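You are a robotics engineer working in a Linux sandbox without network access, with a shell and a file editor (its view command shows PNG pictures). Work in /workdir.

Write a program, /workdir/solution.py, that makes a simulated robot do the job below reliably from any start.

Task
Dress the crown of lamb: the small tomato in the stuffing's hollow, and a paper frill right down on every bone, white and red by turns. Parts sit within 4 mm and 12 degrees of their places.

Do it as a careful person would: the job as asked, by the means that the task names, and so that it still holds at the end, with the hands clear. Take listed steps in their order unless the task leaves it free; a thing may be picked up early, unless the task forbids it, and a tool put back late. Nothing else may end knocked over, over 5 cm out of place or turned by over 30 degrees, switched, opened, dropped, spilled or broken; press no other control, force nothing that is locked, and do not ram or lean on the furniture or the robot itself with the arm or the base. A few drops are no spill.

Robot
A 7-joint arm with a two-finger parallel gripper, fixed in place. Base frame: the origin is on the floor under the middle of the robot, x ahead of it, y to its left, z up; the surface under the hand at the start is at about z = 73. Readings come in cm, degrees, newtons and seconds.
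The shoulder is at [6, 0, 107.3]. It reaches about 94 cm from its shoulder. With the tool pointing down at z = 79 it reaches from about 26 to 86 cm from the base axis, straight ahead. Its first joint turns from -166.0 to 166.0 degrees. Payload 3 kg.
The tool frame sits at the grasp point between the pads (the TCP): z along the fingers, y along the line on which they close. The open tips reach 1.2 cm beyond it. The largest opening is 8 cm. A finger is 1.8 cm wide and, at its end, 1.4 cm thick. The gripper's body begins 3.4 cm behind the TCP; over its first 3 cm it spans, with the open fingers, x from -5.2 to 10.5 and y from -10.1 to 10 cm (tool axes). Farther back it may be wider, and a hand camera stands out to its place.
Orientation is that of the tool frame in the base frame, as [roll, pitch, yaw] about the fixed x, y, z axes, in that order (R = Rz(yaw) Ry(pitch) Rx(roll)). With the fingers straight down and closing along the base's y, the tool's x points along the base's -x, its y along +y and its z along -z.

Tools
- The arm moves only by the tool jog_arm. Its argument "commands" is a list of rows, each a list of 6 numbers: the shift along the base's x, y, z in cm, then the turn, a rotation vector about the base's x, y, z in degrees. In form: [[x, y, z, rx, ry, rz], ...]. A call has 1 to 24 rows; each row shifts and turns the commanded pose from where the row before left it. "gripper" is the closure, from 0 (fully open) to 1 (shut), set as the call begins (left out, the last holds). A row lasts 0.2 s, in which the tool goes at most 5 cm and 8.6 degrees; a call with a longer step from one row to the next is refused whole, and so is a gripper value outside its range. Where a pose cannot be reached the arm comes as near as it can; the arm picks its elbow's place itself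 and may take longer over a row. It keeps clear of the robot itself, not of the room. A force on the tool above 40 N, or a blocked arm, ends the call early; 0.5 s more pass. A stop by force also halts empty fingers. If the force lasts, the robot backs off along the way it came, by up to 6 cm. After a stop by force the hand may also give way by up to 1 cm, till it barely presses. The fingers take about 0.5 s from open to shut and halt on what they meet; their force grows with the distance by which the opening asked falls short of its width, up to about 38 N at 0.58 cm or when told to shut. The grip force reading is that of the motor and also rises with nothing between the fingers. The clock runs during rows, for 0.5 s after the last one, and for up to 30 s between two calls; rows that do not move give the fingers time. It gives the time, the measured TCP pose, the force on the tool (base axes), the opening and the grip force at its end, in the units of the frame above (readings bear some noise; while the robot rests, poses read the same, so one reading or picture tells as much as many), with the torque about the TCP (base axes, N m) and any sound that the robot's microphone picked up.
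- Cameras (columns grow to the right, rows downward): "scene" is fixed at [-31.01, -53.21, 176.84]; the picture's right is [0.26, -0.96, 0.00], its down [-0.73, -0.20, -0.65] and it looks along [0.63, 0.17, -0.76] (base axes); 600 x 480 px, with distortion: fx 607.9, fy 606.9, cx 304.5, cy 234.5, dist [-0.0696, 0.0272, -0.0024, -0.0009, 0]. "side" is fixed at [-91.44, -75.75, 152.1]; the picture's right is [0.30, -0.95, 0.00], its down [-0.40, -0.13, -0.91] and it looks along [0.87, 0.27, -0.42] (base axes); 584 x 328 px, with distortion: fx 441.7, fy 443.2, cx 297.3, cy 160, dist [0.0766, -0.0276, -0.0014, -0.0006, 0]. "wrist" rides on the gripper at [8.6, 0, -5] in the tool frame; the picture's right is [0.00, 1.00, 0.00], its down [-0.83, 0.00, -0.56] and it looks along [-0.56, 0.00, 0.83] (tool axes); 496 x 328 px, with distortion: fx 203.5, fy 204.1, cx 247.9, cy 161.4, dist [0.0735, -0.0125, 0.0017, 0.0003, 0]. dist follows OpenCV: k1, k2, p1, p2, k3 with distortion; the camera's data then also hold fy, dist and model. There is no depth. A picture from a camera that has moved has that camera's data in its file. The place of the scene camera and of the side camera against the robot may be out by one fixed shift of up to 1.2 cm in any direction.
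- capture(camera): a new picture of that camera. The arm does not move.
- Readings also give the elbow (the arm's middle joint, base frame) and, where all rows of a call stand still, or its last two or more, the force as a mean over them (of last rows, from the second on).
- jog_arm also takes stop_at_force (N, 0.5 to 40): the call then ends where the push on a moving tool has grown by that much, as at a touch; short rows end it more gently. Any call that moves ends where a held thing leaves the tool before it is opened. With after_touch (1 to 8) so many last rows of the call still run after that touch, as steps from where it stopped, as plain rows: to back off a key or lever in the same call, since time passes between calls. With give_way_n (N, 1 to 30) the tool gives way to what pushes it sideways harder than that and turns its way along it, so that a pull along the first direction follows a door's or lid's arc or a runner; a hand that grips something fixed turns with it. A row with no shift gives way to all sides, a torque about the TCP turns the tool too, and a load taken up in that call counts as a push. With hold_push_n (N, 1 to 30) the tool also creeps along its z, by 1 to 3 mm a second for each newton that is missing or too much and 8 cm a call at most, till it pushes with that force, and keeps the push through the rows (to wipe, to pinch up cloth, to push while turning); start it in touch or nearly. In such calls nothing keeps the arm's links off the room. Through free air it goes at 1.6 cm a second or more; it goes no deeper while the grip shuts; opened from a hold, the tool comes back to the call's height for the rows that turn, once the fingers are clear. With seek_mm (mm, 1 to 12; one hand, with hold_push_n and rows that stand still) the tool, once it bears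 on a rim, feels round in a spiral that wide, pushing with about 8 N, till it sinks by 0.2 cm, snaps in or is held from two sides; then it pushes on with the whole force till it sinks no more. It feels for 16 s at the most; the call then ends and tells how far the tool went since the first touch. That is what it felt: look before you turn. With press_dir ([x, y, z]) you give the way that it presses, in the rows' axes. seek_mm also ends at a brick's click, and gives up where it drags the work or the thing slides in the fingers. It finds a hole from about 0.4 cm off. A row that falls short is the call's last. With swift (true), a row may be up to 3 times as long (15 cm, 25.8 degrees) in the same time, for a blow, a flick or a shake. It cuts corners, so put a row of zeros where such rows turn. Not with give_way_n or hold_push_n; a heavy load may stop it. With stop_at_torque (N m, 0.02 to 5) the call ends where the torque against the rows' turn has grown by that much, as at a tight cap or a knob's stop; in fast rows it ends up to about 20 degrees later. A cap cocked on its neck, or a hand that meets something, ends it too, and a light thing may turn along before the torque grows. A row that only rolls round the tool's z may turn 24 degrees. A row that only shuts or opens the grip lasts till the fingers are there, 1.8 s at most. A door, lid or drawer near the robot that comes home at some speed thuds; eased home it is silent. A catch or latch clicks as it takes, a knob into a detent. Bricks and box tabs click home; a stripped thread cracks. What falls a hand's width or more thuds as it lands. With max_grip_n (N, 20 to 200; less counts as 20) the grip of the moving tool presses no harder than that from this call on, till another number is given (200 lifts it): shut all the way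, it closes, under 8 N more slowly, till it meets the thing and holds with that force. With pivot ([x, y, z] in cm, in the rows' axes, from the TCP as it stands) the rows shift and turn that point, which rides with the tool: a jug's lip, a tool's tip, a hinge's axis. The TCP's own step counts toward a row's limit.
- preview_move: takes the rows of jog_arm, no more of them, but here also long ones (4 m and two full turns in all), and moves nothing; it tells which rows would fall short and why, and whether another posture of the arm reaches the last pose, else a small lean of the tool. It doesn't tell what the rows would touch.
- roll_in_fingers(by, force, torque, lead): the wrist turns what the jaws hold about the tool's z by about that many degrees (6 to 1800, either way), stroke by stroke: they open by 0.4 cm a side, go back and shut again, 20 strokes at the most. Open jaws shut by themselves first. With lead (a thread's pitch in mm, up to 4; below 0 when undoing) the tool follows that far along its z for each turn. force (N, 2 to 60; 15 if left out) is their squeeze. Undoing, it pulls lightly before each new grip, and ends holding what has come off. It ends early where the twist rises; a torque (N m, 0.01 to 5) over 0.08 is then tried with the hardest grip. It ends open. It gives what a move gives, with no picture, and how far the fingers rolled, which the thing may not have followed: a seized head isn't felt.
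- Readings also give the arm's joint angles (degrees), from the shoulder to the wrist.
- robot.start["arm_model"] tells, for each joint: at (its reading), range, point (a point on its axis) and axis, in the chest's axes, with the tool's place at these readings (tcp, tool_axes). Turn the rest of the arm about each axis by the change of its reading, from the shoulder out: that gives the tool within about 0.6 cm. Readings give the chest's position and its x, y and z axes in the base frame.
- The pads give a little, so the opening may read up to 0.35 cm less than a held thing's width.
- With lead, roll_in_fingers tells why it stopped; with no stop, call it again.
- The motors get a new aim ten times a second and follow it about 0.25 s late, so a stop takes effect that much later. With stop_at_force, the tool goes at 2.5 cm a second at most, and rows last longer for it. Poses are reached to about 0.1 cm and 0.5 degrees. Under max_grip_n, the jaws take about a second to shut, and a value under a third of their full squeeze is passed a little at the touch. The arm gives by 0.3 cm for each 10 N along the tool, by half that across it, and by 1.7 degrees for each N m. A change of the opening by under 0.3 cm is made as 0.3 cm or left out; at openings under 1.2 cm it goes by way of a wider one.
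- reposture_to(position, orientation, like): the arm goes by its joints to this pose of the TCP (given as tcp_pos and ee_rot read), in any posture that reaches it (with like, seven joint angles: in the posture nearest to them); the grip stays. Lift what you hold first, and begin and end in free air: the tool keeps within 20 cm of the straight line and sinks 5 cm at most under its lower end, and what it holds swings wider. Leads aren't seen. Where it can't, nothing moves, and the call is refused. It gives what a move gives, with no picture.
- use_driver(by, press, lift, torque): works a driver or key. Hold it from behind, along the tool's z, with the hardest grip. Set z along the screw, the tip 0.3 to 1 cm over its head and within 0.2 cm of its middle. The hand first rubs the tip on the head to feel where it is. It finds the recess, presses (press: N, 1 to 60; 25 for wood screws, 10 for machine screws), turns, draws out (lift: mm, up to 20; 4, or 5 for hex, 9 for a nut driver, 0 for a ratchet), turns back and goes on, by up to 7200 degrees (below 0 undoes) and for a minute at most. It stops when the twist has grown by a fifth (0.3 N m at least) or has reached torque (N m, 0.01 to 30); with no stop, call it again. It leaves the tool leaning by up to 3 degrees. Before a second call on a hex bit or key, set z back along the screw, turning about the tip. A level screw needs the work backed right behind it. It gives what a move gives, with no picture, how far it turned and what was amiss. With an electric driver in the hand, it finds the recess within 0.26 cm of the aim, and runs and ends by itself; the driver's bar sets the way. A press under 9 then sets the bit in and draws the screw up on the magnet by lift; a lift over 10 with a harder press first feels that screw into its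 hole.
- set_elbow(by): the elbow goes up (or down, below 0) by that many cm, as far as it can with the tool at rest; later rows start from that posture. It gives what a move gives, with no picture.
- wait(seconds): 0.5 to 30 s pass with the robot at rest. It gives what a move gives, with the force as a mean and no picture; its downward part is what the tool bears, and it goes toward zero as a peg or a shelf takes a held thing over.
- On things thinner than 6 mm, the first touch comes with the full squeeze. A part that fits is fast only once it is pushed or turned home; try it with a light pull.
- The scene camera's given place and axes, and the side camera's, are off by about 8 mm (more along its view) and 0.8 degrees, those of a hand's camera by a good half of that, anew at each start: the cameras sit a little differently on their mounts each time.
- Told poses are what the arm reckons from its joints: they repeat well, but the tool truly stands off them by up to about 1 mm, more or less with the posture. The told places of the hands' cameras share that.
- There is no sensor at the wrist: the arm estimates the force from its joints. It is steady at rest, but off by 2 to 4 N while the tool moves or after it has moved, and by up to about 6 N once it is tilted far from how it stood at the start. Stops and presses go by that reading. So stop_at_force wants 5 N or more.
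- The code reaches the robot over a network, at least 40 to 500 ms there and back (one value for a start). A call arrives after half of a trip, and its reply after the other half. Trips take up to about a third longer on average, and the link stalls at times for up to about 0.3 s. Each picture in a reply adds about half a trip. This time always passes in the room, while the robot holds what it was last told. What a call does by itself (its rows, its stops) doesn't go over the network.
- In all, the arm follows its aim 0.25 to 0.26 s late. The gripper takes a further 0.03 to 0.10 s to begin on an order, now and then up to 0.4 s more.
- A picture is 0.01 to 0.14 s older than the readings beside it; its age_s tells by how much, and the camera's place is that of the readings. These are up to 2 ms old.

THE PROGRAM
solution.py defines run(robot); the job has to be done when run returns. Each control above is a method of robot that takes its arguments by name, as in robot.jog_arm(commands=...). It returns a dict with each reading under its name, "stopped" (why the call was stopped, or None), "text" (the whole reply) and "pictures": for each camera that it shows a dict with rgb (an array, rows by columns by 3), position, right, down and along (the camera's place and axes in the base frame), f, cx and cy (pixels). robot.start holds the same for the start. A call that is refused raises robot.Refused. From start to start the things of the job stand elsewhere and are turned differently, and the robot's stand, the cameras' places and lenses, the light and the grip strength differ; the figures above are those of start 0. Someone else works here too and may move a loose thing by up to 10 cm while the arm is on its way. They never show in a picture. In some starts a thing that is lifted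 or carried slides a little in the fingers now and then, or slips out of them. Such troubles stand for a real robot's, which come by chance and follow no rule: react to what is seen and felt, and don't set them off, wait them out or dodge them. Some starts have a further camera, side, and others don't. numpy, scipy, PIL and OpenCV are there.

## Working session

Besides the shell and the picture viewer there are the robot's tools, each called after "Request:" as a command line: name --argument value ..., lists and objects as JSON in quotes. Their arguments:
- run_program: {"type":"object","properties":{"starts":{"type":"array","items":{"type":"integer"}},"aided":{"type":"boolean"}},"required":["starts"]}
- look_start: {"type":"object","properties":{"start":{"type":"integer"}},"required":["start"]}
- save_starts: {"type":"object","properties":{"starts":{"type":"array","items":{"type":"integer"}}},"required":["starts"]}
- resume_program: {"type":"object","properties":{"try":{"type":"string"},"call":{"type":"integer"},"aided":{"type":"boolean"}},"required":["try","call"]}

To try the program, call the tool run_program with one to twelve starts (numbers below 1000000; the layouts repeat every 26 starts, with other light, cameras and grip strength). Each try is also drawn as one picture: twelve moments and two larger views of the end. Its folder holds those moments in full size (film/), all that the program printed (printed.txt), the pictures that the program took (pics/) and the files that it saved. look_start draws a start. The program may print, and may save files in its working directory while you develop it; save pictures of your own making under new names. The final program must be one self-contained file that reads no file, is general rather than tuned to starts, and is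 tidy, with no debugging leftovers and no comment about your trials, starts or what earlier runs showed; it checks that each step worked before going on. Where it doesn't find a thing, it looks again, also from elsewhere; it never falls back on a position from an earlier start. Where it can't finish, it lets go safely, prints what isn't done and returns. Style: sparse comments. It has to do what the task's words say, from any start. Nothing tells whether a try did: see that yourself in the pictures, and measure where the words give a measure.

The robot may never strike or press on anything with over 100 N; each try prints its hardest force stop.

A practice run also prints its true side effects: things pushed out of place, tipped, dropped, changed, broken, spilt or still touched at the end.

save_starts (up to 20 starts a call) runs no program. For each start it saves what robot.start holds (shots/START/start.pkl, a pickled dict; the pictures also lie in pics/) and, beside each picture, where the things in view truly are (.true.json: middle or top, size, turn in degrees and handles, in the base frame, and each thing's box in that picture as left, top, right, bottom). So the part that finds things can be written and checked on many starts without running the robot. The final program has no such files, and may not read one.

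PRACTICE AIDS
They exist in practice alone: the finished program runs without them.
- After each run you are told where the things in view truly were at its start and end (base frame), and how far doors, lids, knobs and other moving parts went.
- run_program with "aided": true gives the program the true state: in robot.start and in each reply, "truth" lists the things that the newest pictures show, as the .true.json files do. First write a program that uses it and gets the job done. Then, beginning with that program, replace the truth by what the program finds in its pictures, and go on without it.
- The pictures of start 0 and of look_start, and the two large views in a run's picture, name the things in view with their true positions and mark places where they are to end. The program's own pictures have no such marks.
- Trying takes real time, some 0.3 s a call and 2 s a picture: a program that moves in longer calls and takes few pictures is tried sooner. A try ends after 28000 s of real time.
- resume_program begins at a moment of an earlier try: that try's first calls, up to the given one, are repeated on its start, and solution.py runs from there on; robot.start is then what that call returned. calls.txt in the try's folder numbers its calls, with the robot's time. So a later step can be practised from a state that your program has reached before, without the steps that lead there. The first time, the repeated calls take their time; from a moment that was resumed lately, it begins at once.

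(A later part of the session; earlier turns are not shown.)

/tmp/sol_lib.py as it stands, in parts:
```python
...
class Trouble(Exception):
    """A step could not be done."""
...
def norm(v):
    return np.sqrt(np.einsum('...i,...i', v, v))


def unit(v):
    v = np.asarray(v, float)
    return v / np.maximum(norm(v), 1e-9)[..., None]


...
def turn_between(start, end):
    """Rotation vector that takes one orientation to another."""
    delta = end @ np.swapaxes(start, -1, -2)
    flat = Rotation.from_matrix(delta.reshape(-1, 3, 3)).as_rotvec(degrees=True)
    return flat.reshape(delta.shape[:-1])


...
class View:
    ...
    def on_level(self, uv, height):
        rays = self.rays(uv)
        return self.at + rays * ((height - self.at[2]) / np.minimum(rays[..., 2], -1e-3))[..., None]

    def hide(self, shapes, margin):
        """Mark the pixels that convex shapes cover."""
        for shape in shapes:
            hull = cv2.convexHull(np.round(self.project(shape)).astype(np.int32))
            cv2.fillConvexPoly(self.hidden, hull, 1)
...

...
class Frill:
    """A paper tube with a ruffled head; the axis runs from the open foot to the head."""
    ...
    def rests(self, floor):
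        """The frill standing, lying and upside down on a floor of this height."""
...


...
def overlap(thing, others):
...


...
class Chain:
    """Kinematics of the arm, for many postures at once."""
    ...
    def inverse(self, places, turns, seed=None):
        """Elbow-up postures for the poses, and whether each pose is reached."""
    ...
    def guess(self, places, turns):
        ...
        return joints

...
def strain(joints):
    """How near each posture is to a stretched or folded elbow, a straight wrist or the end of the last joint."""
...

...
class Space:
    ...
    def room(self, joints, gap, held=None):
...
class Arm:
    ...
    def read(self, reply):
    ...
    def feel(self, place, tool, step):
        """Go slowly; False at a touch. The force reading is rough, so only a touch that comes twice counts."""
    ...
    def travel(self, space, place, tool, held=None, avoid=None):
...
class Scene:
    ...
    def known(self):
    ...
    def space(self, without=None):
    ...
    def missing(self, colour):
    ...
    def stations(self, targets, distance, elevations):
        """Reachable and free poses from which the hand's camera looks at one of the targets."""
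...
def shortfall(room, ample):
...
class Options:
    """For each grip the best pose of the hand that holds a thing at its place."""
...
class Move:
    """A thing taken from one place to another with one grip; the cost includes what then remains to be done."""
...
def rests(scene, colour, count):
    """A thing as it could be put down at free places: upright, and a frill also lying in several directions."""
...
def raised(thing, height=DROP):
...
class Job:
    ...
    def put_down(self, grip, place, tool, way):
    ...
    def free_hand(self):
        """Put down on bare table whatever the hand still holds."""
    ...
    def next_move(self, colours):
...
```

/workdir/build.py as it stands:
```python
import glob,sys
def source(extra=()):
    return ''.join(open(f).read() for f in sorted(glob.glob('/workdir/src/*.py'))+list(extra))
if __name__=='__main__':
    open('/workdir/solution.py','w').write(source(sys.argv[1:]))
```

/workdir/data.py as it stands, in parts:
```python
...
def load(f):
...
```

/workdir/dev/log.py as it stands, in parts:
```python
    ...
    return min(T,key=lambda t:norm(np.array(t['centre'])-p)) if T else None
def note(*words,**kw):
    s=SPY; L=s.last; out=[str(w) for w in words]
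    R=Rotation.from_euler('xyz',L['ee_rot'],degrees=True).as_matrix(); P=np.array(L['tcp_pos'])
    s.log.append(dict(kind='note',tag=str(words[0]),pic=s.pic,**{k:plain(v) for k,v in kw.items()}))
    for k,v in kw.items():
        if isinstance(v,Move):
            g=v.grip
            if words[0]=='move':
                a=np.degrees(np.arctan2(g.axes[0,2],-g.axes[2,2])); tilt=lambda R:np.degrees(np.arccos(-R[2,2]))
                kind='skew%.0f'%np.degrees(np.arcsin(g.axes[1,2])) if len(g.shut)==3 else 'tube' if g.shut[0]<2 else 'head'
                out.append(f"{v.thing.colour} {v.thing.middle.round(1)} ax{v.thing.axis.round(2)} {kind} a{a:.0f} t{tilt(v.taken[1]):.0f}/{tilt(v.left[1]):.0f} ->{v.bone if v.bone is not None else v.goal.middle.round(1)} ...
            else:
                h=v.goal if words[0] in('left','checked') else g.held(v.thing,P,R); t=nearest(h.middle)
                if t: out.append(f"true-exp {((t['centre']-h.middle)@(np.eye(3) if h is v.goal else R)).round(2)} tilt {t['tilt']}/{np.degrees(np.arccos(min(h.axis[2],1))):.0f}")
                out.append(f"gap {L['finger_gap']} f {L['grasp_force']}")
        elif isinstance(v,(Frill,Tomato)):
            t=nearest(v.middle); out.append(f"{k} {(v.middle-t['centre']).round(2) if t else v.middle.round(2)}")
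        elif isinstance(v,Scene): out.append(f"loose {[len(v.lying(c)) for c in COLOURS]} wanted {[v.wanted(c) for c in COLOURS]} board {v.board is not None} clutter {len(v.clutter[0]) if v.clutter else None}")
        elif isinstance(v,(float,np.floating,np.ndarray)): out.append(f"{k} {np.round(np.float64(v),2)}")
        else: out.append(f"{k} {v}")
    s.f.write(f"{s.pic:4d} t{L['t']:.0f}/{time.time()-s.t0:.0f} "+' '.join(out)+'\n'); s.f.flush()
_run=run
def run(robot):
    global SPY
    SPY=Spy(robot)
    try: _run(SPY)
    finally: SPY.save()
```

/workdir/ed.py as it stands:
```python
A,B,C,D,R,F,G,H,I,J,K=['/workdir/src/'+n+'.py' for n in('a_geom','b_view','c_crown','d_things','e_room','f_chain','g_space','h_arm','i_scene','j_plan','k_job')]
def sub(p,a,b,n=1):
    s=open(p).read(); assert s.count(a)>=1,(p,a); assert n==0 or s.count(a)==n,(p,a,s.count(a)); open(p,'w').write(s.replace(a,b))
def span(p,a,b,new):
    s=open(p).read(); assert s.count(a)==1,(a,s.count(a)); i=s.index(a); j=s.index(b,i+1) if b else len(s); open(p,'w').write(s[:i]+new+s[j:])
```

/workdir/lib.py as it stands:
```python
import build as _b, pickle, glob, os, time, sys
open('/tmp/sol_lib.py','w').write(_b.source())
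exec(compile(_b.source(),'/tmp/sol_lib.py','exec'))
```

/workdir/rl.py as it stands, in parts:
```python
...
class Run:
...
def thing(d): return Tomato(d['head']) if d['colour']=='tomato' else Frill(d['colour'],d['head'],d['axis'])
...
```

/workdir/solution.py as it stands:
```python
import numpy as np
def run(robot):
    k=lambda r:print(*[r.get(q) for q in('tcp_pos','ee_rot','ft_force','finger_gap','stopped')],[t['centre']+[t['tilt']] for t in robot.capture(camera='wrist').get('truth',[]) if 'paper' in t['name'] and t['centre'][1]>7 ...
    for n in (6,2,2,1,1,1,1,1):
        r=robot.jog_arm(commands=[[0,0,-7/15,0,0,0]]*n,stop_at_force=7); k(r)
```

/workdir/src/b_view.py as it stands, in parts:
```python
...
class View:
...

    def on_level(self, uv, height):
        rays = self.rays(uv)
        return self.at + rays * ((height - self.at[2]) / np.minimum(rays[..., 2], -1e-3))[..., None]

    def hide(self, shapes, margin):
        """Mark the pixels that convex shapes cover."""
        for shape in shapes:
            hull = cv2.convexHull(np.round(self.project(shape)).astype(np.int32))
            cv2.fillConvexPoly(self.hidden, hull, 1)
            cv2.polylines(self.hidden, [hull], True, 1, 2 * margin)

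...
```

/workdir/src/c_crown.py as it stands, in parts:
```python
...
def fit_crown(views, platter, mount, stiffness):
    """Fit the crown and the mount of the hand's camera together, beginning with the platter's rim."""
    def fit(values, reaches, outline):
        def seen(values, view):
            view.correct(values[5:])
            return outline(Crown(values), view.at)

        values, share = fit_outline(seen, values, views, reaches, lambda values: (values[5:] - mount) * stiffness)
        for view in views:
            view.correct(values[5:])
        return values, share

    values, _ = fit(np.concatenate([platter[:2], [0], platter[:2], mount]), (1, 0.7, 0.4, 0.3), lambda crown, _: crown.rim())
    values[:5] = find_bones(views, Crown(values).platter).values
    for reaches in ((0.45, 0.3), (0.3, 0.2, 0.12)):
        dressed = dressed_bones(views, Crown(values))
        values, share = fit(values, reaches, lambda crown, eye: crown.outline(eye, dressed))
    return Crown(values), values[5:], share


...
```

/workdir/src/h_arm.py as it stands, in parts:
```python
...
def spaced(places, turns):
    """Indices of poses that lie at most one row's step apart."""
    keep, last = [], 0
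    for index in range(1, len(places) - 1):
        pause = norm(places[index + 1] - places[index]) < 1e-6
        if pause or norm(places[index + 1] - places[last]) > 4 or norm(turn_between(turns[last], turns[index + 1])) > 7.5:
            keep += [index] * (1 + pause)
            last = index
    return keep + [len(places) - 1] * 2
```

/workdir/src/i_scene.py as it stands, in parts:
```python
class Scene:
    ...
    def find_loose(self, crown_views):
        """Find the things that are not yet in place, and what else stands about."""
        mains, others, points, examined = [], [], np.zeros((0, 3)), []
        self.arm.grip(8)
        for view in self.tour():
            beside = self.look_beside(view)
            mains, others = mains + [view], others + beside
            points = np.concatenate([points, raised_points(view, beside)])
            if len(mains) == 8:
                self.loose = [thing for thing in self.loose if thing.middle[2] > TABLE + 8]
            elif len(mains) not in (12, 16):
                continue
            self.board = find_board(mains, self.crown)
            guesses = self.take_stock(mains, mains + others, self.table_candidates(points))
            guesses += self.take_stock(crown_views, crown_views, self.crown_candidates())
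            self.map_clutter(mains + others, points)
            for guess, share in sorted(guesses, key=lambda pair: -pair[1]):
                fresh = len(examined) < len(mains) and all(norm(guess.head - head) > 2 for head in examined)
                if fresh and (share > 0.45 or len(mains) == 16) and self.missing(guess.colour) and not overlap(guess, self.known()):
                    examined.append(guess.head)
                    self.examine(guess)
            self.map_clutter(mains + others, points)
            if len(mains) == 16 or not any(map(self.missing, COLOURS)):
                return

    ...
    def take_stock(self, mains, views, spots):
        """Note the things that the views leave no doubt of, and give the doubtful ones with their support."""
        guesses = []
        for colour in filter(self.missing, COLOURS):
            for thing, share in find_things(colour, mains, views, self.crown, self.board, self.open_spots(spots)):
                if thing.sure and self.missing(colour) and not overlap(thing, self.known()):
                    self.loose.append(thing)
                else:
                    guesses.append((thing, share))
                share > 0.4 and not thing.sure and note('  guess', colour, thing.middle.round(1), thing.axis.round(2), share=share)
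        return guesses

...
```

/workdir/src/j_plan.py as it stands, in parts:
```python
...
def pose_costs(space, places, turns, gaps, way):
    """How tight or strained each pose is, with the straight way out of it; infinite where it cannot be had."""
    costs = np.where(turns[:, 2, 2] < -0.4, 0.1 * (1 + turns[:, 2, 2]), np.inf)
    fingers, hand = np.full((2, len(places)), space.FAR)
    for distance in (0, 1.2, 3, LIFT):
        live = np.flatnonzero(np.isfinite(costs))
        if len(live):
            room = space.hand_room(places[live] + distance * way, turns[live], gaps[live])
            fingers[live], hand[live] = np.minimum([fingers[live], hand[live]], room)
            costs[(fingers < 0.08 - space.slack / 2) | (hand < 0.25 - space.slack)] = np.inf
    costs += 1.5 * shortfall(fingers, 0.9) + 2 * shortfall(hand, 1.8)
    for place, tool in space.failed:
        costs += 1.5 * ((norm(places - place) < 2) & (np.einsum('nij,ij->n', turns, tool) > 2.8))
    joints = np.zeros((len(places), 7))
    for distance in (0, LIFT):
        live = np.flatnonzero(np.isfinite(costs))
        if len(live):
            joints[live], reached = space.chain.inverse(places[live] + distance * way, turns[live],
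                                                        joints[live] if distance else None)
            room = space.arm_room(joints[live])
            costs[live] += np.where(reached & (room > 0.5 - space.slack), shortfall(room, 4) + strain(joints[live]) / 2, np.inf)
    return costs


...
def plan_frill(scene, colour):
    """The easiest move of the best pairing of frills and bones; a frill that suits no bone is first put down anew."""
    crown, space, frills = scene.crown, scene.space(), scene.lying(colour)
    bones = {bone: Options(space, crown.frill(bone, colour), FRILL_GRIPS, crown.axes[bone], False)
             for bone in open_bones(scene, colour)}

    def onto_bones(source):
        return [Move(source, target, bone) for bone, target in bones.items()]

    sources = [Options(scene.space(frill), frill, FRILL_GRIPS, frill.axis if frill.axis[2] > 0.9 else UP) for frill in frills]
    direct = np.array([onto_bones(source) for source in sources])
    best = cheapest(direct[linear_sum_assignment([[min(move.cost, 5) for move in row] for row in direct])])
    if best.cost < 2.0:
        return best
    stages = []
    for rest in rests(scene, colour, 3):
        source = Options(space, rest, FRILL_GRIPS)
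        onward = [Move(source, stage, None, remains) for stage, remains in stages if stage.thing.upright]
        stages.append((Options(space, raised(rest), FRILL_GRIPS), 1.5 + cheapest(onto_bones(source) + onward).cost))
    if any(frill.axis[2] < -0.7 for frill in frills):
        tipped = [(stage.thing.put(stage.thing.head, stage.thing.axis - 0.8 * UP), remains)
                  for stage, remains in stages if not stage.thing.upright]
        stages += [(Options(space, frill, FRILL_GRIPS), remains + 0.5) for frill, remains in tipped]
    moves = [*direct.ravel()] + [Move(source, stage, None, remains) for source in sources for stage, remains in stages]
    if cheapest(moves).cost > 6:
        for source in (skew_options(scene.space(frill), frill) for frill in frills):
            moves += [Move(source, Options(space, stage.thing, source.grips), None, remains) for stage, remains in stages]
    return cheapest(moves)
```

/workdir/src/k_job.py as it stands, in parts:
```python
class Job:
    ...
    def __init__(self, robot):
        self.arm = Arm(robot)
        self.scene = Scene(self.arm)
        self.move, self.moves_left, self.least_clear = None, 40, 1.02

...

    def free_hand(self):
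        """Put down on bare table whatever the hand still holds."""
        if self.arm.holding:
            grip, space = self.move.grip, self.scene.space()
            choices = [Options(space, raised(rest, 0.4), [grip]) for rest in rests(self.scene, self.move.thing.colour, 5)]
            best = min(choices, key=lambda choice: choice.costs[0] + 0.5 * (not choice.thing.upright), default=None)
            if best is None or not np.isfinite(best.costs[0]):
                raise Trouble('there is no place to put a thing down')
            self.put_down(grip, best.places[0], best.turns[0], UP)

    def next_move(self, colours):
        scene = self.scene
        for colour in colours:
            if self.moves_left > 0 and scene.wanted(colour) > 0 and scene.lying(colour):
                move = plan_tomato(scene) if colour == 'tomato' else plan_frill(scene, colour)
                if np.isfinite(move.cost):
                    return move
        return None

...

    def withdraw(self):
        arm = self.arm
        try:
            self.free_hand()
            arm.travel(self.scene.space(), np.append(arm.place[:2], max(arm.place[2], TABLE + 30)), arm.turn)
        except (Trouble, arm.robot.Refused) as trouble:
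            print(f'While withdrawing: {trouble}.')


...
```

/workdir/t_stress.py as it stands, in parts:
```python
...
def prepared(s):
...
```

```bash
cd /workdir && tail -60 runs/032_start31/notes.txt | cut -c1-170; cat runs/032_start31/printed.txt | tail -12; cat t_plan.py; cat pm.py | head -60
```

```text
1535 t2537/1880   guess red [41.3 88.7 74.1] [-0.66 -0.74  0.12] share 0.54
1535 t2537/1880   guess red [90.  -1.3 77.1] [-0.7   0.62  0.35] share 0.46
1604 t2657/1942 surveyed loose [0, 0, 0] wanted [0, 0, 1] board True clutter 1100
1618 t2680/1956 crown [51.21 46.94 14.71 51.21 46.99] [-0.2   0.2  -0.58 -0.09  0.32  0.19] 0.71
1618 t2680/1956  ok seat 0 red red 0.87 share 0.67 up 0.09 off 0.16
1618 t2680/1957  ok seat 1 white red -1.0 share 0.52 up 0.16 off 0.31
1618 t2680/1957  ok seat 3 white red -1.0 share 0.52 up 0.07 off 0.2
1618 t2680/1957  ok seat 4 red red 0.96 share 0.74 up 0.06 off 0.12
1618 t2680/1957  ok seat 5 white red -1.0 share 0.54 up 0.09 off 0.23
1618 t2680/1957  ok seat 6 red red 0.97 share 0.55 up 0.07 off 0.12
1618 t2680/1957  ok seat 7 white red -1.0 share 0.43 up 0.21 off 0.26
1618 t2680/1957  ok seat 8 red red 0.92 share 0.59 up 0.05 off 0.09
1618 t2680/1957  ok seat 9 white red -1.0 share 0.52 up 0.05 off 0.18
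1618 t2680/1957  ok seat 10 red red 1.0 share 0.69 up -0.03 off 0.17
1618 t2680/1958  ok seat 11 white red -1.0 share 0.59 up 0.11 off 0.23
1618 t2680/1958  ok tomato share 0.9 off [-0.12 -0.05  0.05]
1669 t2740/1997  ok board score 0.94
1669 t2740/1999   guess red [92.  -2.8 75.5] [-0.63  0.77  0.1 ] share 0.47
1669 t2740/1999   guess red [91.  -2.1 76.3] [-0.67  0.71  0.21] share 0.46
1669 t2740/1999   guess red [91.5 -2.4 75.9] [-0.66  0.73  0.17] share 0.43
1707 t2800/2034  ok board score 0.94
1707 t2800/2036   guess red [41.2 88.4 74.8] [-0.42 -0.9   0.1 ] share 0.52
1707 t2800/2036   guess red [92.  -2.8 75.5] [-0.63  0.77  0.1 ] share 0.47
1707 t2800/2036   guess red [91.  -2.1 76.3] [-0.67  0.71  0.21] share 0.46
1707 t2800/2036   guess red [91.5 -2.4 75.9] [-0.66  0.73  0.17] share 0.43
1747 t2864/2076  ok board score 0.94
1747 t2864/2078   guess red [41.3 88.8 74.1] [-0.66 -0.74  0.12] share 0.54
1747 t2864/2078   guess red [92.  -2.8 75.5] [-0.63  0.77  0.1 ] share 0.47
1747 t2864/2078   guess red [91.  -2.1 76.3] [-0.67  0.71  0.21] share 0.46
1747 t2864/2078   guess red [91.5 -2.4 75.9] [-0.66  0.73  0.17] share 0.43
1831 t3024/2167 surveyed loose [0, 0, 0] wanted [0, 0, 1] board True clutter 1203
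1845 t3049/2181 crown [51.2  46.95 14.74 51.2  46.99] [-0.19  0.19 -0.58 -0.09  0.32  0.19] 0.7
1845 t3049/2181  ok seat 0 red red 0.93 share 0.72 up 0.06 off 0.09
1845 t3049/2181  ok seat 1 white red -1.0 share 0.55 up 0.1 off 0.26
1845 t3049/2181  ok seat 3 white red -1.0 share 0.55 up 0.09 off 0.16
1845 t3049/2182  ok seat 4 red red 0.91 share 0.74 up 0.06 off 0.11
1845 t3049/2182  ok seat 5 white red -1.0 share 0.54 up 0.12 off 0.18
1845 t3049/2182  ok seat 6 red red 0.93 share 0.54 up 0.08 off 0.12
1845 t3049/2182  ok seat 7 white red -1.0 share 0.38 up 0.17 off 0.22
1845 t3049/2182  ok seat 8 red red 0.94 share 0.56 up 0.03 off 0.11
1845 t3049/2182  ok seat 9 white red -1.0 share 0.51 up 0.05 off 0.19
1845 t3049/2182  ok seat 10 red red 0.99 share 0.62 up -0.03 off 0.16
1845 t3049/2182  ok seat 11 white red -1.0 share 0.55 up 0.1 off 0.22
1845 t3049/2182  ok tomato share 0.91 off [-0.13 -0.05  0.04]
1896 t3107/2221  ok board score 0.94
1896 t3107/2223   guess red [91.7 -2.6 75.8] [ 0.36  0.21 -0.91] share 0.47
1896 t3107/2223   guess red [91.7 -2.5 75.7] [-0.67  0.72  0.18] share 0.46
1896 t3107/2223   guess red [59.2 48.5 88.1] [ 0.17  0.86 -0.49] share 0.44
1896 t3107/2223   guess red [89.5 -1.2 77.6] [-0.7   0.65  0.29] share 0.42
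1938 t3168/2259  ok board score 0.95
1938 t3168/2261   guess red [41.1 88.8 74.1] [-0.41 -0.91  0.12] share 0.65
1938 t3168/2261   guess red [91.7 -2.6 75.8] [ 0.36  0.21 -0.91] share 0.47
1938 t3168/2261   guess red [91.7 -2.5 75.7] [-0.67  0.72  0.18] share 0.46
1938 t3168/2261   guess red [89.5 -1.2 77.6] [-0.7   0.65  0.29] share 0.42
1976 t3226/2295  ok board score 0.96
1976 t3226/2298   guess red [41.1 88.8 74.1] [-0.41 -0.91  0.12] share 0.65
1976 t3226/2298   guess red [91.7 -2.6 75.8] [ 0.36  0.21 -0.91] share 0.47
1976 t3226/2298   guess red [91.7 -2.5 75.7] [-0.67  0.72  0.18] share 0.46
1976 t3226/2298   guess red [89.5 -1.2 77.6] [-0.7   0.65  0.29] share 0.42
2046 t3352/2367 surveyed loose [0, 0, 0] wanted [0, 0, 1] board True clutter 1194
Looking again: a thing slipped out of the fingers.
Looking again: a thing slipped out of the fingers.
Looking again: a frill did not stay on its bone.
Looking again: the fingers closed on nothing.
Not done: 1 of the bones have no frill right down.
from pm import *
def routed(sc,m,q):
    ch=sc.chain; sp=sc.space(); t0=time.time()
    a=ch.inverse((m.taken[0]+LIFT*m.taken[2])[None],m.taken[1][None])[0][0]; b=ch.inverse((m.left[0]+LIFT*m.left[2])[None],m.left[1][None])[0][0]
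    try:
        sp.route(q,a,m.grip.taking); sp=sc.space(m.thing); st=sp.route(a,b,2.3,m.grip.box(m.thing),sc.crown.middle)
        P=ch.forward(np.concatenate([sp.between(x,y) for x,y in zip(st,st[1:])]))[0]; r=norm((P-sc.crown.middle)[:,:2])
        o='X' if r.min()<min(9.8,min(r[0],r[-1])-.4) else ''
    except NoWay: o='NOWAY'
    return b,o+(f'({time.time()-t0:.0f}s)' if time.time()-t0>3 else '')
if __name__=='__main__':
  for s in [int(a) for a in sys.argv[1:]] or layouts():
    sc=model(s); t0=time.time(); o=[]; q=sc.home
    for col in COLOURS:
        for k in range(14):
            if not sc.lying(col) or not sc.wanted(col): break
            m=plan_tomato(sc) if col=='tomato' else plan_frill(sc,col)
            if not np.isfinite(m.cost): o.append('INF'+tell(m)); break
            q,r=routed(sc,m,q)
            if m.cost>2 or r: o.append(tell(m)*int(m.cost>2)+r)
            commit(sc,m)
    print(s,len(sc.seated),'%.0fs'%(time.time()-t0),' '.join(o),flush=True)
from lib import *
def model(k):
    start,sc=pickle.load(open(f'/workdir/models/{k}.pkl','rb')); sc.chain=Chain(start); sc.play=.27; sc.failed=[]; sc.slack=0
    sc.home=np.array(start['joint angles'],float); return sc
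def layouts(): return sorted(int(f.split('/')[-1][:-4]) for f in glob.glob('/workdir/models/*.pkl'))
def tell(m):
    g=m.grip; a=np.degrees(np.arctan2(g.axes[0,2],-g.axes[2,2])); tilt=lambda R:np.degrees(np.arccos(-R[2,2]))
    kind='skew%.0f'%np.degrees(np.arcsin(g.axes[1,2])) if len(g.shut)==3 else 'tube' if g.shut[0]<2 else 'head'
    return f"[{m.thing.colour[0]} {m.thing.middle[:2].round(0)} {kind} a{a:.0f} t{tilt(m.taken[1]):.0f}/{tilt(m.left[1]):.0f} ->{m.bone if m.bone is not None else 'stand' if m.goal.upright else 'lay'} c{m.cost:.1f}]"
def commit(sc,m):
    sc.loose.remove(m.thing)
    if m.thing.colour=='tomato': sc.tomato=m.goal
    elif m.bone is None: sc.loose.append(m.goal.put(m.goal.head-DROP*UP,m.goal.axis))
    else: sc.seated[m.bone]=m.goal
```

```bash
cd /workdir && cat t_stress.py rl.py; ls models | head -30; df -h /workdir | tail -1; du -sh runs
```

```text
from pm import *
def scatter(sc,rng,src):
    while True:
        p=src[rng.integers(len(src))]+np.append(rng.normal(0,5,2),0); a=level(rng.uniform(0,360))
        f=Frill('white',p+1.6*a,a); onb=sc.board.distance(f.head*[1,1,0]+TABLE*UP)<0
        f=f.rests(TABLE+BOARD_TOP*onb)[1]; sp=sc.space(); C,Rr=f.balls()
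        if onb and (sc.board.distance(C*[1,1,0]+TABLE*UP)>0).any(): continue
        if norm((f.middle-sc.chain.shoulder)[:2])>87: continue
        if min(u.distance(C).min()-u.behind for u in sc.room.uprights)<.8: continue
        if (sp.from_solids(C)-Rr).min()>-.15 and (away_from(C,sp.centres,sp.radii)-Rr).min()>0: return f
def prepared(s):
    sc=model(s); src=np.array([f.middle for f in sc.loose if f.colour!='tomato' and norm(f.middle-sc.board.middle)<28]); sc.loose=[]
    sc.seated={b:sc.crown.frill(b,'red' if b%2 else 'white') for b in range(12)}; sc.tomato=Tomato(sc.crown.hollow)
    return sc,src
if __name__=='__main__':
  for s in [int(a) for a in sys.argv[1:]]:
    sc,src=prepared(s); rng=np.random.default_rng(s); o=[]; n=[0,0,0]
    for i in range(20):
        f=scatter(sc,rng,src); sp=sc.space()
        if np.isfinite(Options(sp,f,FRILL_GRIPS).costs).any(): n[0]+=1; continue
        if np.isfinite(skew_options(sp,f).costs).any(): n[1]+=1; continue
        n[2]+=1; o.append(f"{f.middle.round(0)} reach{norm((f.middle-sc.chain.shoulder)[:2]):.0f} rim{norm((f.middle-sc.crown.platter)[:2])-13:.0f} up{[round(u.distance(f.middle)) for u in sc.room.uprights if u.distance(f.middle)<12]} b{sc.board.distance(f.middle):.0f}")
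    print(s,n,' | '.join(o),flush=True)
from lib import *
import json
class Run:
    def __init__(s,name):
        s.d=glob.glob(f'/workdir/runs/{name}')[0]; s.start,s.log=pickle.load(open(s.d+'/log.pkl','rb'))
        F=sorted((f for f in glob.glob(s.d+'/pics/*.png') if '/000_' not in f),key=lambda f:int(f.split('/')[-1].split('_')[0]))
        P=[e for e in s.log if e['kind']=='pic']; assert len(P)==len(F),(len(P),len(F))
        s.pics={e['n']:dict(e,file=f) for e,f in zip(P,F)}; s.notes=[e for e in s.log if e['kind']=='note']
        sc=[e['scene'] for e in s.notes if 'scene' in e]; s.scene=sc[0]; s.crown=Crown(s.scene['crown'])
    def pose(s,n):
        L=s.pics[n]['last']; return np.array(L['tcp_pos']),Rotation.from_euler('xyz',L['ee_rot'],degrees=True).as_matrix(),L['finger_gap']
    def view(s,n):
        e=s.pics[n]; j=json.load(open(e['file'][:-4]+'.json')); j['rgb']=cv2.imread(e['file'])[...,::-1].copy(); v=View(j)
        p,R,g=s.pose(n); v.correct(s.scene['mount']); v.hide(finger_corners(g)@R.T+p,7); v.sort_colours(s.scene['wood']); v.n=n; return v
    def img(s,n): 
        im=cv2.imread(s.pics[n]['file']); cv2.putText(im,f'{s.d[-11:]} {n}',(4,14),0,.45,(0,255,0),1); return im
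    def truth(s,n,name=('paper frill','small tomato')): return [t for t in s.pics[n]['truth'] if t['name'] in name]
    def tagged(s,tag): return [e for e in s.notes if e['tag']==tag]
def gray(a,lo,hi): return cv2.cvtColor(np.clip((a-lo)/(hi-lo)*255,0,255).astype('u1'),cv2.COLOR_GRAY2BGR)
def sheet(ims,cols,f='/workdir/v/a.png',sc=1):
    ims=list(ims); h=max(i.shape[0] for i in ims); w=max(i.shape[1] for i in ims)
    ims=[np.pad(i,((0,h-i.shape[0]),(0,w-i.shape[1]),(0,0))) for i in ims]
    while len(ims)%cols: ims.append(ims[0]*0)
    cv2.imwrite(f,cv2.resize(np.vstack([np.hstack(ims[i:i+cols]) for i in range(0,len(ims),cols)]),None,fx=sc,fy=sc,interpolation=cv2.INTER_AREA if sc<1 else cv2.INTER_CUBIC))
def thing(d): return Tomato(d['head']) if d['colour']=='tomato' else Frill(d['colour'],d['head'],d['axis'])
def runs(*pats): return [Run(d.split('/')[-1]) for p in pats for d in sorted(glob.glob(f'/workdir/runs/{p}*')) if os.path.exists(d+'/log.pkl')]
if __name__=='__main__':
    ims=[]
    for a in sys.argv[3:]:
        r,ns=a.split(':'); R=Run(r); ims+=[R.img(int(n)) for n in ns.split(',')]
    sheet(ims,int(sys.argv[1]),sc=float(sys.argv[2]))
0.pkl
10.pkl
11.pkl
12.pkl
13.pkl
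14.pkl
15.pkl
16.pkl
17.pkl
18.pkl
19.pkl
2.pkl
20.pkl
21.pkl
22.pkl
23.pkl
25.pkl
3.pkl
4.pkl
5.pkl
6.pkl
7.pkl
8.pkl
9.pkl
/dev/vda        252G  4.4G   77G   6% /
2.7G	runs
```

```bash
cd /workdir && cat > /tmp/t_far.py <<'E'
import sys; sys.path.insert(0,'/workdir')
from pm import *
from t_stress import prepared
sc,src=prepared(5)
print(sc.crown.values, sc.chain.shoulder, sc.board.values, sc.chain.limits, [ (u.point.round(),u.normal.round(2)) for u in sc.room.uprights])
import pickle
from rl import Run
R=Run('032_start31'); print(R.start['arm_model']['range'], Chain(R.start).shoulder)
sc.chain=Chain(R.start)
class FA: pass
fa=FA(); fa.gap=8; 
st=pickle.load(open('/workdir/shots/5/start.pkl','rb'))
class RB: start=st
a=Arm(RB); sc.arm=a
del sc.seated[1]
for y in (88.8,87,85,83):
  f=Frill('red',np.array([41.3,y,74.1])+1.6*unit([-.5,-.85,.12]),[-.5,-.85,.12]).rests(TABLE)[1]
  sp=sc.space(); o=Options(sp,f,FRILL_GRIPS); print(y,norm((f.middle-sc.chain.shoulder)[:2]),o.costs.min(),np.isfinite(o.costs).sum())
  for d in (19,24,30):
    eyes,axes,j=sc.stations(f.middle[None],d,[55.,68.,82.]); r=unit(eyes-f.middle); print('  ',d,len(eyes),(r@r.T).min() if len(r) else None)
    eyes,axes,j=sc.stations(f.middle[None],d,[40.,55.,68.,82.]); r=unit(eyes-f.middle); print('     40:',d,len(eyes),(r@r.T).min() if len(r) else None)
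E
python /tmp/t_far.py
```

```text
Traceback (most recent call last):
  File "/tmp/t_far.py", line 5, in <module>
    print(sc.crown.values, sc.chain.shoulder, sc.board.values, sc.chain.limits, [ (u.point.round(),u.normal.round(2)) for u in sc.room.uprights])
                                              ^^^^^^^^^^^^^^^
AttributeError: 'Board' object has no attribute 'values'
```

```bash
cd /workdir && sed -i 's/sc.board.values, //' /tmp/t_far.py && python /tmp/t_far.py
```

```text
[51.33082699 46.86865955 15.05812691 51.33741067 46.86144806] [  6.     0.   107.32] [[-159.  159.]
 [ -94.   94.]
 [-159.  159.]
 [  36.  169.]
 [-159.  159.]
 [ -28.  174.]
 [-204.  114.]] [(array([21., 76., 73.]), array([ 0.71, -0.71,  0.  ])), (array([65., 59., 73.]), array([-0.63, -0.62,  0.47])), (array([101.,  54.,  73.]), array([-0.71, -0.7 ,  0.  ]))]
[[-164.0, 164.0], [-99.0, 99.0], [-164.0, 164.0], [6.0, 174.0], [-164.0, 164.0], [-33.0, 179.0], [-209.0, 119.0]] [  5.99   0.   107.29]
88.8 95.56252596249382 inf 0
   19 1 0.9999999999999998
     40: 19 1 0.9999999999999998
   24 4 0.6710100716628342
     40: 24 5 0.6710100716628342
   30 5 0.6710100716628343
     40: 30 7 0.6710100716628343
87 93.8922628390411 inf 0
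   19 3 0.6710100716628344
     40: 19 3 0.6710100716628344
   24 4 0.6710100716628342
     40: 24 5 0.6710100716628342
   30 6 0.6710100716628344
     40: 30 10 0.5265407845183633
85 92.04215200798727 inf 0
   19 2 0.7595045499001313
     40: 19 4 0.5959822936169372
   24 5 0.6710100716628342
     40: 24 9 0.4131759111665346
   30 8 0.6710100716628344
     40: 30 13 0.41317591116653496
83 90.19843940716099 inf 0
   19 5 0.607571687281735
     40: 19 8 0.39306718455769935
   24 9 0.6710100716628342
     40: 24 14 0.4131759111665346
   30 12 0.6710100716628344
     40: 30 17 0.41317591116653496
```

```bash
cd /workdir && ls runs/032_start33 | head -20; ls runs/032_start33/film; for f in runs/032_start33/*.txt runs/032_start33/*.json; do echo $f; head -c 600 $f; echo; done 2>/dev/null | head -60; awk 'length>120 {print FILENAME": "FNR": "length}' src/*.py; python -m pyflakes --version
```

```text
calls.txt
film
film.png
log.pkl
notes.txt
pics
printed.txt
solution.py
00_0s.png
01_34s.png
02_84s.png
03_141s.png
04_207s.png
05_340s.png
06_472s.png
07_735s.png
08_861s.png
09_1012s.png
10_1245s.png
11_1414s.png
runs/032_start33/calls.txt
1 2.8 s jog_arm
2 2.9 s capture
3 5.2 s jog_arm
4 7.4 s jog_arm
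5 7.5 s capture
6 10.8 s jog_arm
7 11.0 s capture
8 13.0 s jog_arm
9 13.2 s capture
10 16.2 s jog_arm
11 16.3 s capture
12 19.6 s jog_arm
13 19.7 s capture
14 22.6 s jog_arm
15 25.6 s jog_arm
16 25.7 s capture
17 26.8 s jog_arm
18 26.9 s capture
19 28.0 s jog_arm
20 28.1 s capture
21 31.4 s jog_arm
22 31.5 s capture
23 32.6 s jog_arm
24 32.7 s capture
25 33.8 s jog_arm
26 33.9 s capture
27 37.3 s jog_arm
28 40.1 s jog_arm
29 40.2 s capture
30 41.3 s jog_arm
31 41.4 s capture
32 42.5 s jog_arm
33 42.6 s capture
34 45.4 s jog_arm
35
runs/032_start33/notes.txt
  13 t20/15 crown [74.63  6.98 -0.26 74.64  6.99] [ 0.05 -0.32  0.19  0.08 -0.23  0.37] 0.76
  13 t20/17  ok tomato share 0 off [0. 0. 0.]
  68 t84/64  ok board score 0.87
  68 t84/93   guess white [ 81.7 -23.8  77.9] [-0.03  0.05 -1.  ] share 0.54
  68 t84/93   guess white [ 81.5 -23.5  75.4] [0. 0. 1.] share 0.46
  68 t84/93   guess white [ 81.5 -23.5  75.4] [0. 0. 1.] share 0.45
  68 t84/101 surveyed loose [1, 6, 6] wanted [1, 6, 6] board True clutter 532
  68 t84/102 move tomato [ 73.7 -13.7  74.6] ax[0. 0. 1.] head a0 t0/0 ->[74.6  7.  84.1] c1.3
  68 t84/102 SAB {12: 'miss', 2: 'near', 4
runs/032_start33/printed.txt
Looking again: a thing slipped out of the fingers.
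Looking again: a frill did not go down.
Looking again: a thing slipped out of the fingers.
Looking again: a frill did not go down.
Looking again: a frill missed its bone.
Looking again: the arm was stopped on its way.
The crown is dressed.

runs/032_start33/*.json

src/c_crown.py: 159: 125
src/h_arm.py: 117: 122
src/i_scene.py: 96: 150
src/i_scene.py: 192: 132
src/i_scene.py: 225: 131
src/j_plan.py: 71: 128
src/j_plan.py: 147: 126
src/j_plan.py: 164: 122
src/k_job.py: 113: 122
python3.13: No module named pyflakes
```

```bash
cd /workdir && cat > /tmp/e1.py <<'E'
import sys; sys.path.insert(0,'/workdir')
from ed import *
sub(C,"""    values, _ = fit(np.concatenate([platter[:2], [0], platter[:2], mount]), (1, 0.7, 0.4, 0.3), lambda crown, _: crown.rim())
""","""    values = np.concatenate([platter[:2], [0], platter[:2], mount])
    values, _ = fit(values, (1, 0.7, 0.4, 0.3), lambda crown, _: crown.rim())
""")
sub(H,"""        if pause or norm(places[index + 1] - places[last]) > 4 or norm(turn_between(turns[last], turns[index + 1])) > 7.5:
""","""        shift, swing = norm(places[index + 1] - places[last]), norm(turn_between(turns[last], turns[index + 1]))
        if pause or shift > 4 or swing > 7.5:
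""")
sub(I,"""                if fresh and (share > 0.45 or len(mains) == 16) and self.missing(guess.colour) and not overlap(guess, self.known()):
""","""                likely = (share > 0.45 or len(mains) == 16) and not overlap(guess, self.known())
                if fresh and likely and self.missing(guess.colour):
""")
sub(I,"""                share > 0.4 and not thing.sure and note('  guess', colour, thing.middle.round(1), thing.axis.round(2), share=share)
""","""                note('  guess', colour, thing.middle.round(1), thing.axis.round(2), share=share, skip=share <= 0.4 or thing.sure)
""")
sub('/workdir/dev/log.py',"""def note(*words,**kw):
""","""def note(*words,skip=False,**kw):
    if skip: return
""")
sub(J,"""            costs[live] += np.where(reached & (room > 0.5 - space.slack), shortfall(room, 4) + strain(joints[live]) / 2, np.inf)
""","""            usable = reached & (room > 0.5 - space.slack)
            costs[live] += np.where(usable, shortfall(room, 4) + strain(joints[live]) / 2, np.inf)
""")
sub(J,"""    sources = [Options(scene.space(frill), frill, FRILL_GRIPS, frill.axis if frill.axis[2] > 0.9 else UP) for frill in frills]
""","""    sources = [Options(scene.space(frill), frill, FRILL_GRIPS, frill.axis if frill.axis[2] > 0.9 else UP)
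               for frill in frills]
""")
sub(J,"""            moves += [Move(source, Options(space, stage.thing, source.grips), None, remains) for stage, remains in stages]
""","""            moves += [Move(source, Options(space, stage.thing, source.grips), None, remains)
                      for stage, remains in stages]
""")
span(K,"    def free_hand(self):","    def next_move(",'''    def free_hand(self):
        """Put down whatever the hand still holds: on bare table or, failing that, where it came from."""
        if not self.arm.holding:
            return
        grip, space = self.move.grip, self.scene.space()
        choices = [Options(space, raised(rest, 0.4), [grip]) for rest in rests(self.scene, self.move.thing.colour, 5)]
        choices.sort(key=lambda choice: choice.costs[0] + 0.5 * (not choice.thing.upright))
        poses = [(choice.places[0], choice.turns[0], UP) for choice in choices if np.isfinite(choice.costs[0])]
        for pose in [*poses[:4], self.move.taken]:
            with suppress(NoWay):
                return self.put_down(grip, *pose)
        raise Trouble('there is no place to put a thing down')

''')
span(K,"    def withdraw(self):","def run(robot)",'''    def let_go(self):
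        """Lower what is still held as far as there is room for it, and open the fingers."""
        arm = self.arm
        if arm.holding:
            places = arm.place - np.outer(np.arange(0, 30, 0.5), UP)
            joints, reached = arm.chain.inverse(places, np.array([arm.turn] * len(places)))
            free = reached & (self.scene.space().room(joints, 4, self.move.grip.box(self.move.thing)) > 0.2)
            if free[0]:
                arm.feel(places[np.cumprod(free).sum() - 1], arm.turn, 0.5)
            arm.grip(self.move.grip.leaving)

    def rise(self):
        arm = self.arm
        arm.travel(self.scene.space(), np.append(arm.place[:2], max(arm.place[2], TABLE + 30)), arm.turn)

    def withdraw(self):
        for step in (self.free_hand, self.let_go, self.rise):
            try:
                step()
            except (Trouble, self.arm.robot.Refused) as trouble:
                print(f'While withdrawing: {trouble}.')


''')
sub(K,"None, 40, 1.02","None, 40, 1.0")
open('/workdir/build.py','w').write('''import glob,sys,re
def source(extra=()):
    return ''.join(open(f).read() for f in sorted(glob.glob('/workdir/src/*.py'))+list(extra))
def final():
    s=source().replace("\\n\\ndef note(*words, **named):\\n    pass\\n","")
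    return ''.join(l for l in s.splitlines(True) if not l.lstrip().startswith('note('))
if __name__=='__main__':
    open('/workdir/solution.py','w').write(source(sys.argv[1:]) if sys.argv[1:] else final())
''')
E
python /tmp/e1.py && python build.py && grep -n "note" solution.py; awk 'length>120 {print FILENAME": "FNR": "length}' solution.py; python -c "import solution"; wc -l solution.py
python - <<'E'
import ast,re
src=open('/workdir/solution.py').read(); t=ast.parse(src)
names=set()
for n in ast.walk(t):
    if isinstance(n,(ast.FunctionDef,ast.ClassDef)): names.add(n.name)
    if isinstance(n,ast.Name) and isinstance(n.ctx,ast.Store): names.add(n.id)
    if isinstance(n,ast.Attribute) and isinstance(n.ctx,ast.Store): names.add(n.attr)
    if isinstance(n,ast.alias): names.add((n.asname or n.name))
    if isinstance(n,ast.arg): names.add(n.arg)
for n in sorted(names):
    if len(re.findall(r'\b'+re.escape(n)+r'\b',src))<2: print('once',n)
for f in ast.walk(t):
    if isinstance(f,ast.FunctionDef):
        st={n.id for n in ast.walk(f) if isinstance(n,ast.Name) and isinstance(n.ctx,ast.Store)}|{a.arg for a in f.args.args}
        ld={n.id for n in ast.walk(f) if isinstance(n,ast.Name) and isinstance(n.ctx,ast.Load)}
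        if st-ld-{'_','self'}: print(f.name,st-ld-{'_','self'})
E
echo "EVENTS=['out','in','out','in']" > /tmp/ev2.py; python build.py dev/log.py dev/sab.py /tmp/ev2.py
```

```text
1383:        """Look at a doubtful thing from near by and from three sides, and note it if it is one."""
1782 solution.py
once _axis
once on_level
raised_points {'layer'}
put {'_axis'}
```

```bash
cd /workdir && python - <<'E'
from ed import *
span(B,"    def on_level(","    def hide(","")
E
python build.py dev/log.py dev/sab.py /tmp/ev2.py && python -c "import solution"
```

```text
(no output)
```

Request:
run_program --starts '[0,7,14,20]' --aided true

```text
start 0: the program ran to its end; ended at 4372 s after 2744 calls; force stops 0; side effects: none; picture: runs/035_start0/film.png
truly, at the start (base frame, cm): paper frill middle [58.3, -19.2, 76.4], turned 45.0 degrees; paper frill middle [66.5, -27.4, 76.4], turned 45.0 degrees; paper frill middle [55.9, -25.1, 76.4], turned -147.0 degrees; paper frill middle [62.5, -31.4, 76.4], turned 45.0 degrees; paper frill middle [41.2, -19.1, 75.4], turned 36.0 degrees; paper frill middle [58.5, -35.4, 76.4], turned 45.0 degrees; paper frill middle [62.4, -23.3, 76.4], turned 45.0 degrees; paper frill middle [77.9, -32.6, 75.4], turned 125.0 degrees; paper frill middle [58.8, -28.9, 76.4], turned -11.0 degrees; paper frill middle [66.6, -35.5, 76.4], turned 45.0 degrees; paper frill middle [54.4, -31.3, 76.4], turned 45.0 degrees; paper frill middle [62.6, -39.5, 76.4], turned 45.0 degrees; small tomato middle [21.6, -42.4, 74.8], turned 56.0 degrees; frill board middle [60.5, -29.3, 74.3], turned -135.0 degrees
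truly, at the end (base frame, cm): paper frill middle [51.5, -45.6, 86.7], turned 171.0 degrees; paper frill middle [35.5, -45.6, 86.7], turned -171.0 degrees; paper frill middle [41.4, -55.8, 86.7], turned 142.0 degrees; paper frill middle [49.4, -42.0, 86.7], turned 113.0 degrees; paper frill middle [49.4, -53.6, 86.7], turned 112.0 degrees; paper frill middle [45.7, -55.8, 86.7], turned 33.0 degrees; paper frill middle [37.6, -41.9, 86.7], turned 31.0 degrees; paper frill middle [51.5, -49.8, 86.7], turned 5.0 degrees; paper frill middle [35.5, -49.9, 86.7], turned -28.0 degrees; paper frill middle [37.6, -53.6, 86.7], turned 59.0 degrees; paper frill middle [45.6, -39.7, 86.7], turned -13.0 degrees; paper frill middle [49.1, -46.2, 83.1], turned 20.0 degrees; small tomato middle [43.7, -47.8, 83.9], turned 86.0 degrees; lamb crown roast middle [43.5, -47.8, 80.5], turned -135.0 degrees; frill board middle [60.5, -29.3, 74.3], turned -135.0 degrees; crown roast leaflet middle [69.6, -59.9, 86.3], turned -136.0 degrees
Looking again: a thing slipped out of the fingers.
Looking again: a thing slipped out of the fingers.
Looking again: a frill did not go down.
Looking again: a thing slipped out of the fingers.
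Looking again: a thing slipped out of the fingers.
Looking again: a frill missed its bone.
Not done: 1 of the bones have no frill right down.

start 7: the program ran to its end; ended at 3263 s after 1436 calls; force stops 0; side effects: none; picture: runs/035_start7/film.png
truly, at the start (base frame, cm): paper frill middle [64.8, 37.6, 76.4], turned 90.0 degrees; paper frill middle [76.4, 37.6, 76.4], turned 90.0 degrees; paper frill middle [64.8, 32.0, 76.4], turned 90.0 degrees; paper frill middle [76.4, 32.0, 76.4], turned 90.0 degrees; paper frill middle [52.5, 19.9, 75.4], turned -125.0 degrees; paper frill middle [76.4, 26.4, 76.4], turned 90.0 degrees; paper frill middle [70.5, 44.2, 75.4], turned 113.0 degrees; paper frill middle [81.4, 45.2, 75.4], turned 1.0 degrees; paper frill middle [70.6, 32.0, 76.4], turned 90.0 degrees; paper frill middle [88.0, 31.6, 75.4], turned 10.0 degrees; paper frill middle [70.6, 26.4, 76.4], turned 90.0 degrees; paper frill middle [82.2, 26.4, 76.4], turned 90.0 degrees; small tomato middle [73.5, -13.7, 74.8], turned 96.0 degrees
truly, at the end (base frame, cm): paper frill middle [67.3, 11.2, 86.7], turned 166.0 degrees; paper frill middle [66.2, 7.0, 86.7], turned -25.0 degrees; paper frill middle [67.3, 2.9, 86.7], turned -167.0 degrees; paper frill middle [78.5, -0.2, 86.7], turned 144.0 degrees; paper frill middle [74.3, -1.2, 86.7], turned 180.0 degrees; paper frill middle [70.4, 14.2, 86.7], turned 160.0 degrees; paper frill middle [81.7, 11.1, 86.7], turned -10.0 degrees; paper frill middle [78.7, 14.0, 86.7], turned -82.0 degrees; paper frill middle [74.5, 15.3, 86.7], turned 112.0 degrees; paper frill middle [82.7, 6.9, 86.7], turned -44.0 degrees; paper frill middle [81.6, 3.0, 86.7], turned 143.0 degrees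; paper frill middle [70.3, -0.2, 86.7], turned -9.0 degrees; small tomato middle [74.4, 7.0, 83.9], turned 103.0 degrees; lamb crown roast middle [74.5, 7.0, 80.5], turned -90.0 degrees; serving platter middle [74.5, 7.0, 74.0], turned 90.0 degrees; crown roast leaflet middle [100.9, 13.1, 86.3], turned -90.0 degrees
Looking again: a thing slipped out of the fingers.
Looking again: a thing slipped out of the fingers.
Looking again: a thing slipped out of the fingers.
The crown is dressed.

start 14: the program ran to its end; ended at 3867 s after 2275 calls; force stops 0; side effects: none; picture: runs/035_start14/film.png
truly, at the start (base frame, cm): paper frill middle [52.3, 37.3, 76.4], turned 88.0 degrees; paper frill middle [63.9, 36.9, 76.4], turned 88.0 degrees; paper frill middle [49.4, 31.5, 76.4], turned 165.0 degrees; paper frill middle [63.7, 31.3, 76.4], turned 88.0 degrees; paper frill middle [53.1, 23.7, 76.4], turned 19.0 degrees; paper frill middle [63.5, 25.7, 76.4], turned 88.0 degrees; paper frill middle [65.5, 45.0, 75.4], turned 71.0 degrees; paper frill middle [79.0, 39.3, 75.4], turned 124.0 degrees; paper frill middle [57.9, 31.5, 76.4], turned 88.0 degrees; paper frill middle [69.5, 31.0, 76.4], turned 88.0 degrees; paper frill middle [57.7, 25.9, 76.4], turned 88.0 degrees; paper frill middle [69.2, 25.4, 76.4], turned 88.0 degrees; small tomato middle [63.3, -13.2, 74.8], turned 115.0 degrees; frill board middle [60.8, 31.4, 74.3], turned -92.0 degrees; lamb crown roast middle [64.5, 7.0, 80.5], turned -90.0 degrees; serving platter middle [64.5, 7.0, 74.0], turned 90.0 degrees
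truly, at the end (base frame, cm): paper frill middle [64.6, 15.3, 86.7], turned 101.0 degrees; paper frill middle [68.7, 14.2, 86.7], turned 87.0 degrees; paper frill middle [64.5, -1.3, 86.7], turned 113.0 degrees; paper frill middle [60.4, 14.2, 86.7], turned 149.0 degrees; paper frill middle [71.7, 2.9, 86.7], turned 26.0 degrees; paper frill middle [71.4, -1.5, 75.6], turned -24.0 degrees; paper frill middle [57.3, 3.0, 86.7], turned 60.0 degrees; paper frill middle [56.3, 7.0, 86.7], turned -161.0 degrees; paper frill middle [70.1, 6.6, 83.2], turned -47.0 degrees; paper frill middle [60.4, -0.2, 86.7], turned 95.0 degrees; paper frill middle [57.3, 11.2, 86.7], turned 46.0 degrees; paper frill middle [72.8, 7.0, 86.7], turned 73.0 degrees; small tomato middle [64.5, 7.3, 83.9], turned -57.0 degrees; heater rod middle [71.5, -23.7, 81.3], turned 90.0 degrees; lamb crown roast middle [64.5, 7.0, 80.5], turned -90.0 degrees; glass tube middle [71.5, -31.2, 80.7], turned 103.0 degrees
Looking again: a thing slipped out of the fingers.
Looking again: a thing slipped out of the fingers.
Looking again: a thing slipped out of the fingers.
Looking again: a thing slipped out of the fingers.
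Looking again: a thing is no longer where it was.
Not done: 2 of the bones have no frill right down.

start 20: the program ran to its end; ended at 5211 s after 2671 calls; force stops 0; side effects: none; picture: runs/035_start20/film.png
truly, at the start (base frame, cm): paper frill middle [24.8, 46.8, 75.4], turned 40.0 degrees; paper frill middle [36.4, 67.1, 76.4], turned 136.0 degrees; paper frill middle [32.4, 54.8, 76.4], turned 136.0 degrees; paper frill middle [40.4, 63.2, 76.4], turned 136.0 degrees; paper frill middle [37.0, 36.8, 75.4], turned -75.0 degrees; paper frill middle [43.3, 59.0, 76.4], turned 76.0 degrees; paper frill middle [19.2, 60.1, 75.4], turned 132.0 degrees; paper frill middle [26.5, 66.3, 75.4], turned -169.0 degrees; paper frill middle [36.4, 59.0, 76.4], turned 136.0 degrees; paper frill middle [44.4, 67.4, 76.4], turned 136.0 degrees; paper frill middle [40.5, 55.2, 76.4], turned 136.0 degrees; paper frill middle [48.5, 63.5, 76.4], turned 136.0 degrees; small tomato middle [71.9, 32.3, 74.8], turned 153.0 degrees
truly, at the end (base frame, cm): paper frill middle [52.9, 51.4, 86.7], turned -87.0 degrees; paper frill middle [63.0, 45.3, 86.7], turned 38.0 degrees; paper frill middle [46.9, 45.6, 86.7], turned -173.0 degrees; paper frill middle [52.6, 35.4, 86.7], turned 12.0 degrees; paper frill middle [62.9, 41.1, 86.7], turned 41.0 degrees; paper frill middle [60.7, 37.4, 86.7], turned 120.0 degrees; paper frill middle [49.0, 37.6, 86.7], turned 52.0 degrees; paper frill middle [46.9, 41.3, 86.7], turned 159.0 degrees; paper frill middle [56.9, 35.3, 86.7], turned 140.0 degrees; paper frill middle [57.1, 51.2, 86.7], turned 51.0 degrees; paper frill middle [65.1, 53.2, 75.4], turned -155.0 degrees; paper frill middle [49.1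, 49.3, 86.7], turned -178.0 degrees; small tomato middle [55.0, 43.3, 83.9], turned 35.0 degrees; lamb crown roast middle [54.9, 43.4, 80.5], turned -46.0 degrees; serving platter middle [54.9, 43.5, 74.0], turned 134.0 degrees; crown roast leaflet middle [62.8, 73.2, 86.3], turned -50.0 degrees
Looking again: a thing slipped out of the fingers.
Looking again: a frill did not go down.
Looking again: a thing slipped out of the fingers.
Looking again: a thing slipped out of the fingers.
Looking again: a thing slipped out of the fingers.
Looking again: no free way leads there.
While withdrawing: a place is out of reach.
Not done: 1 of the bones have no frill right down.
```

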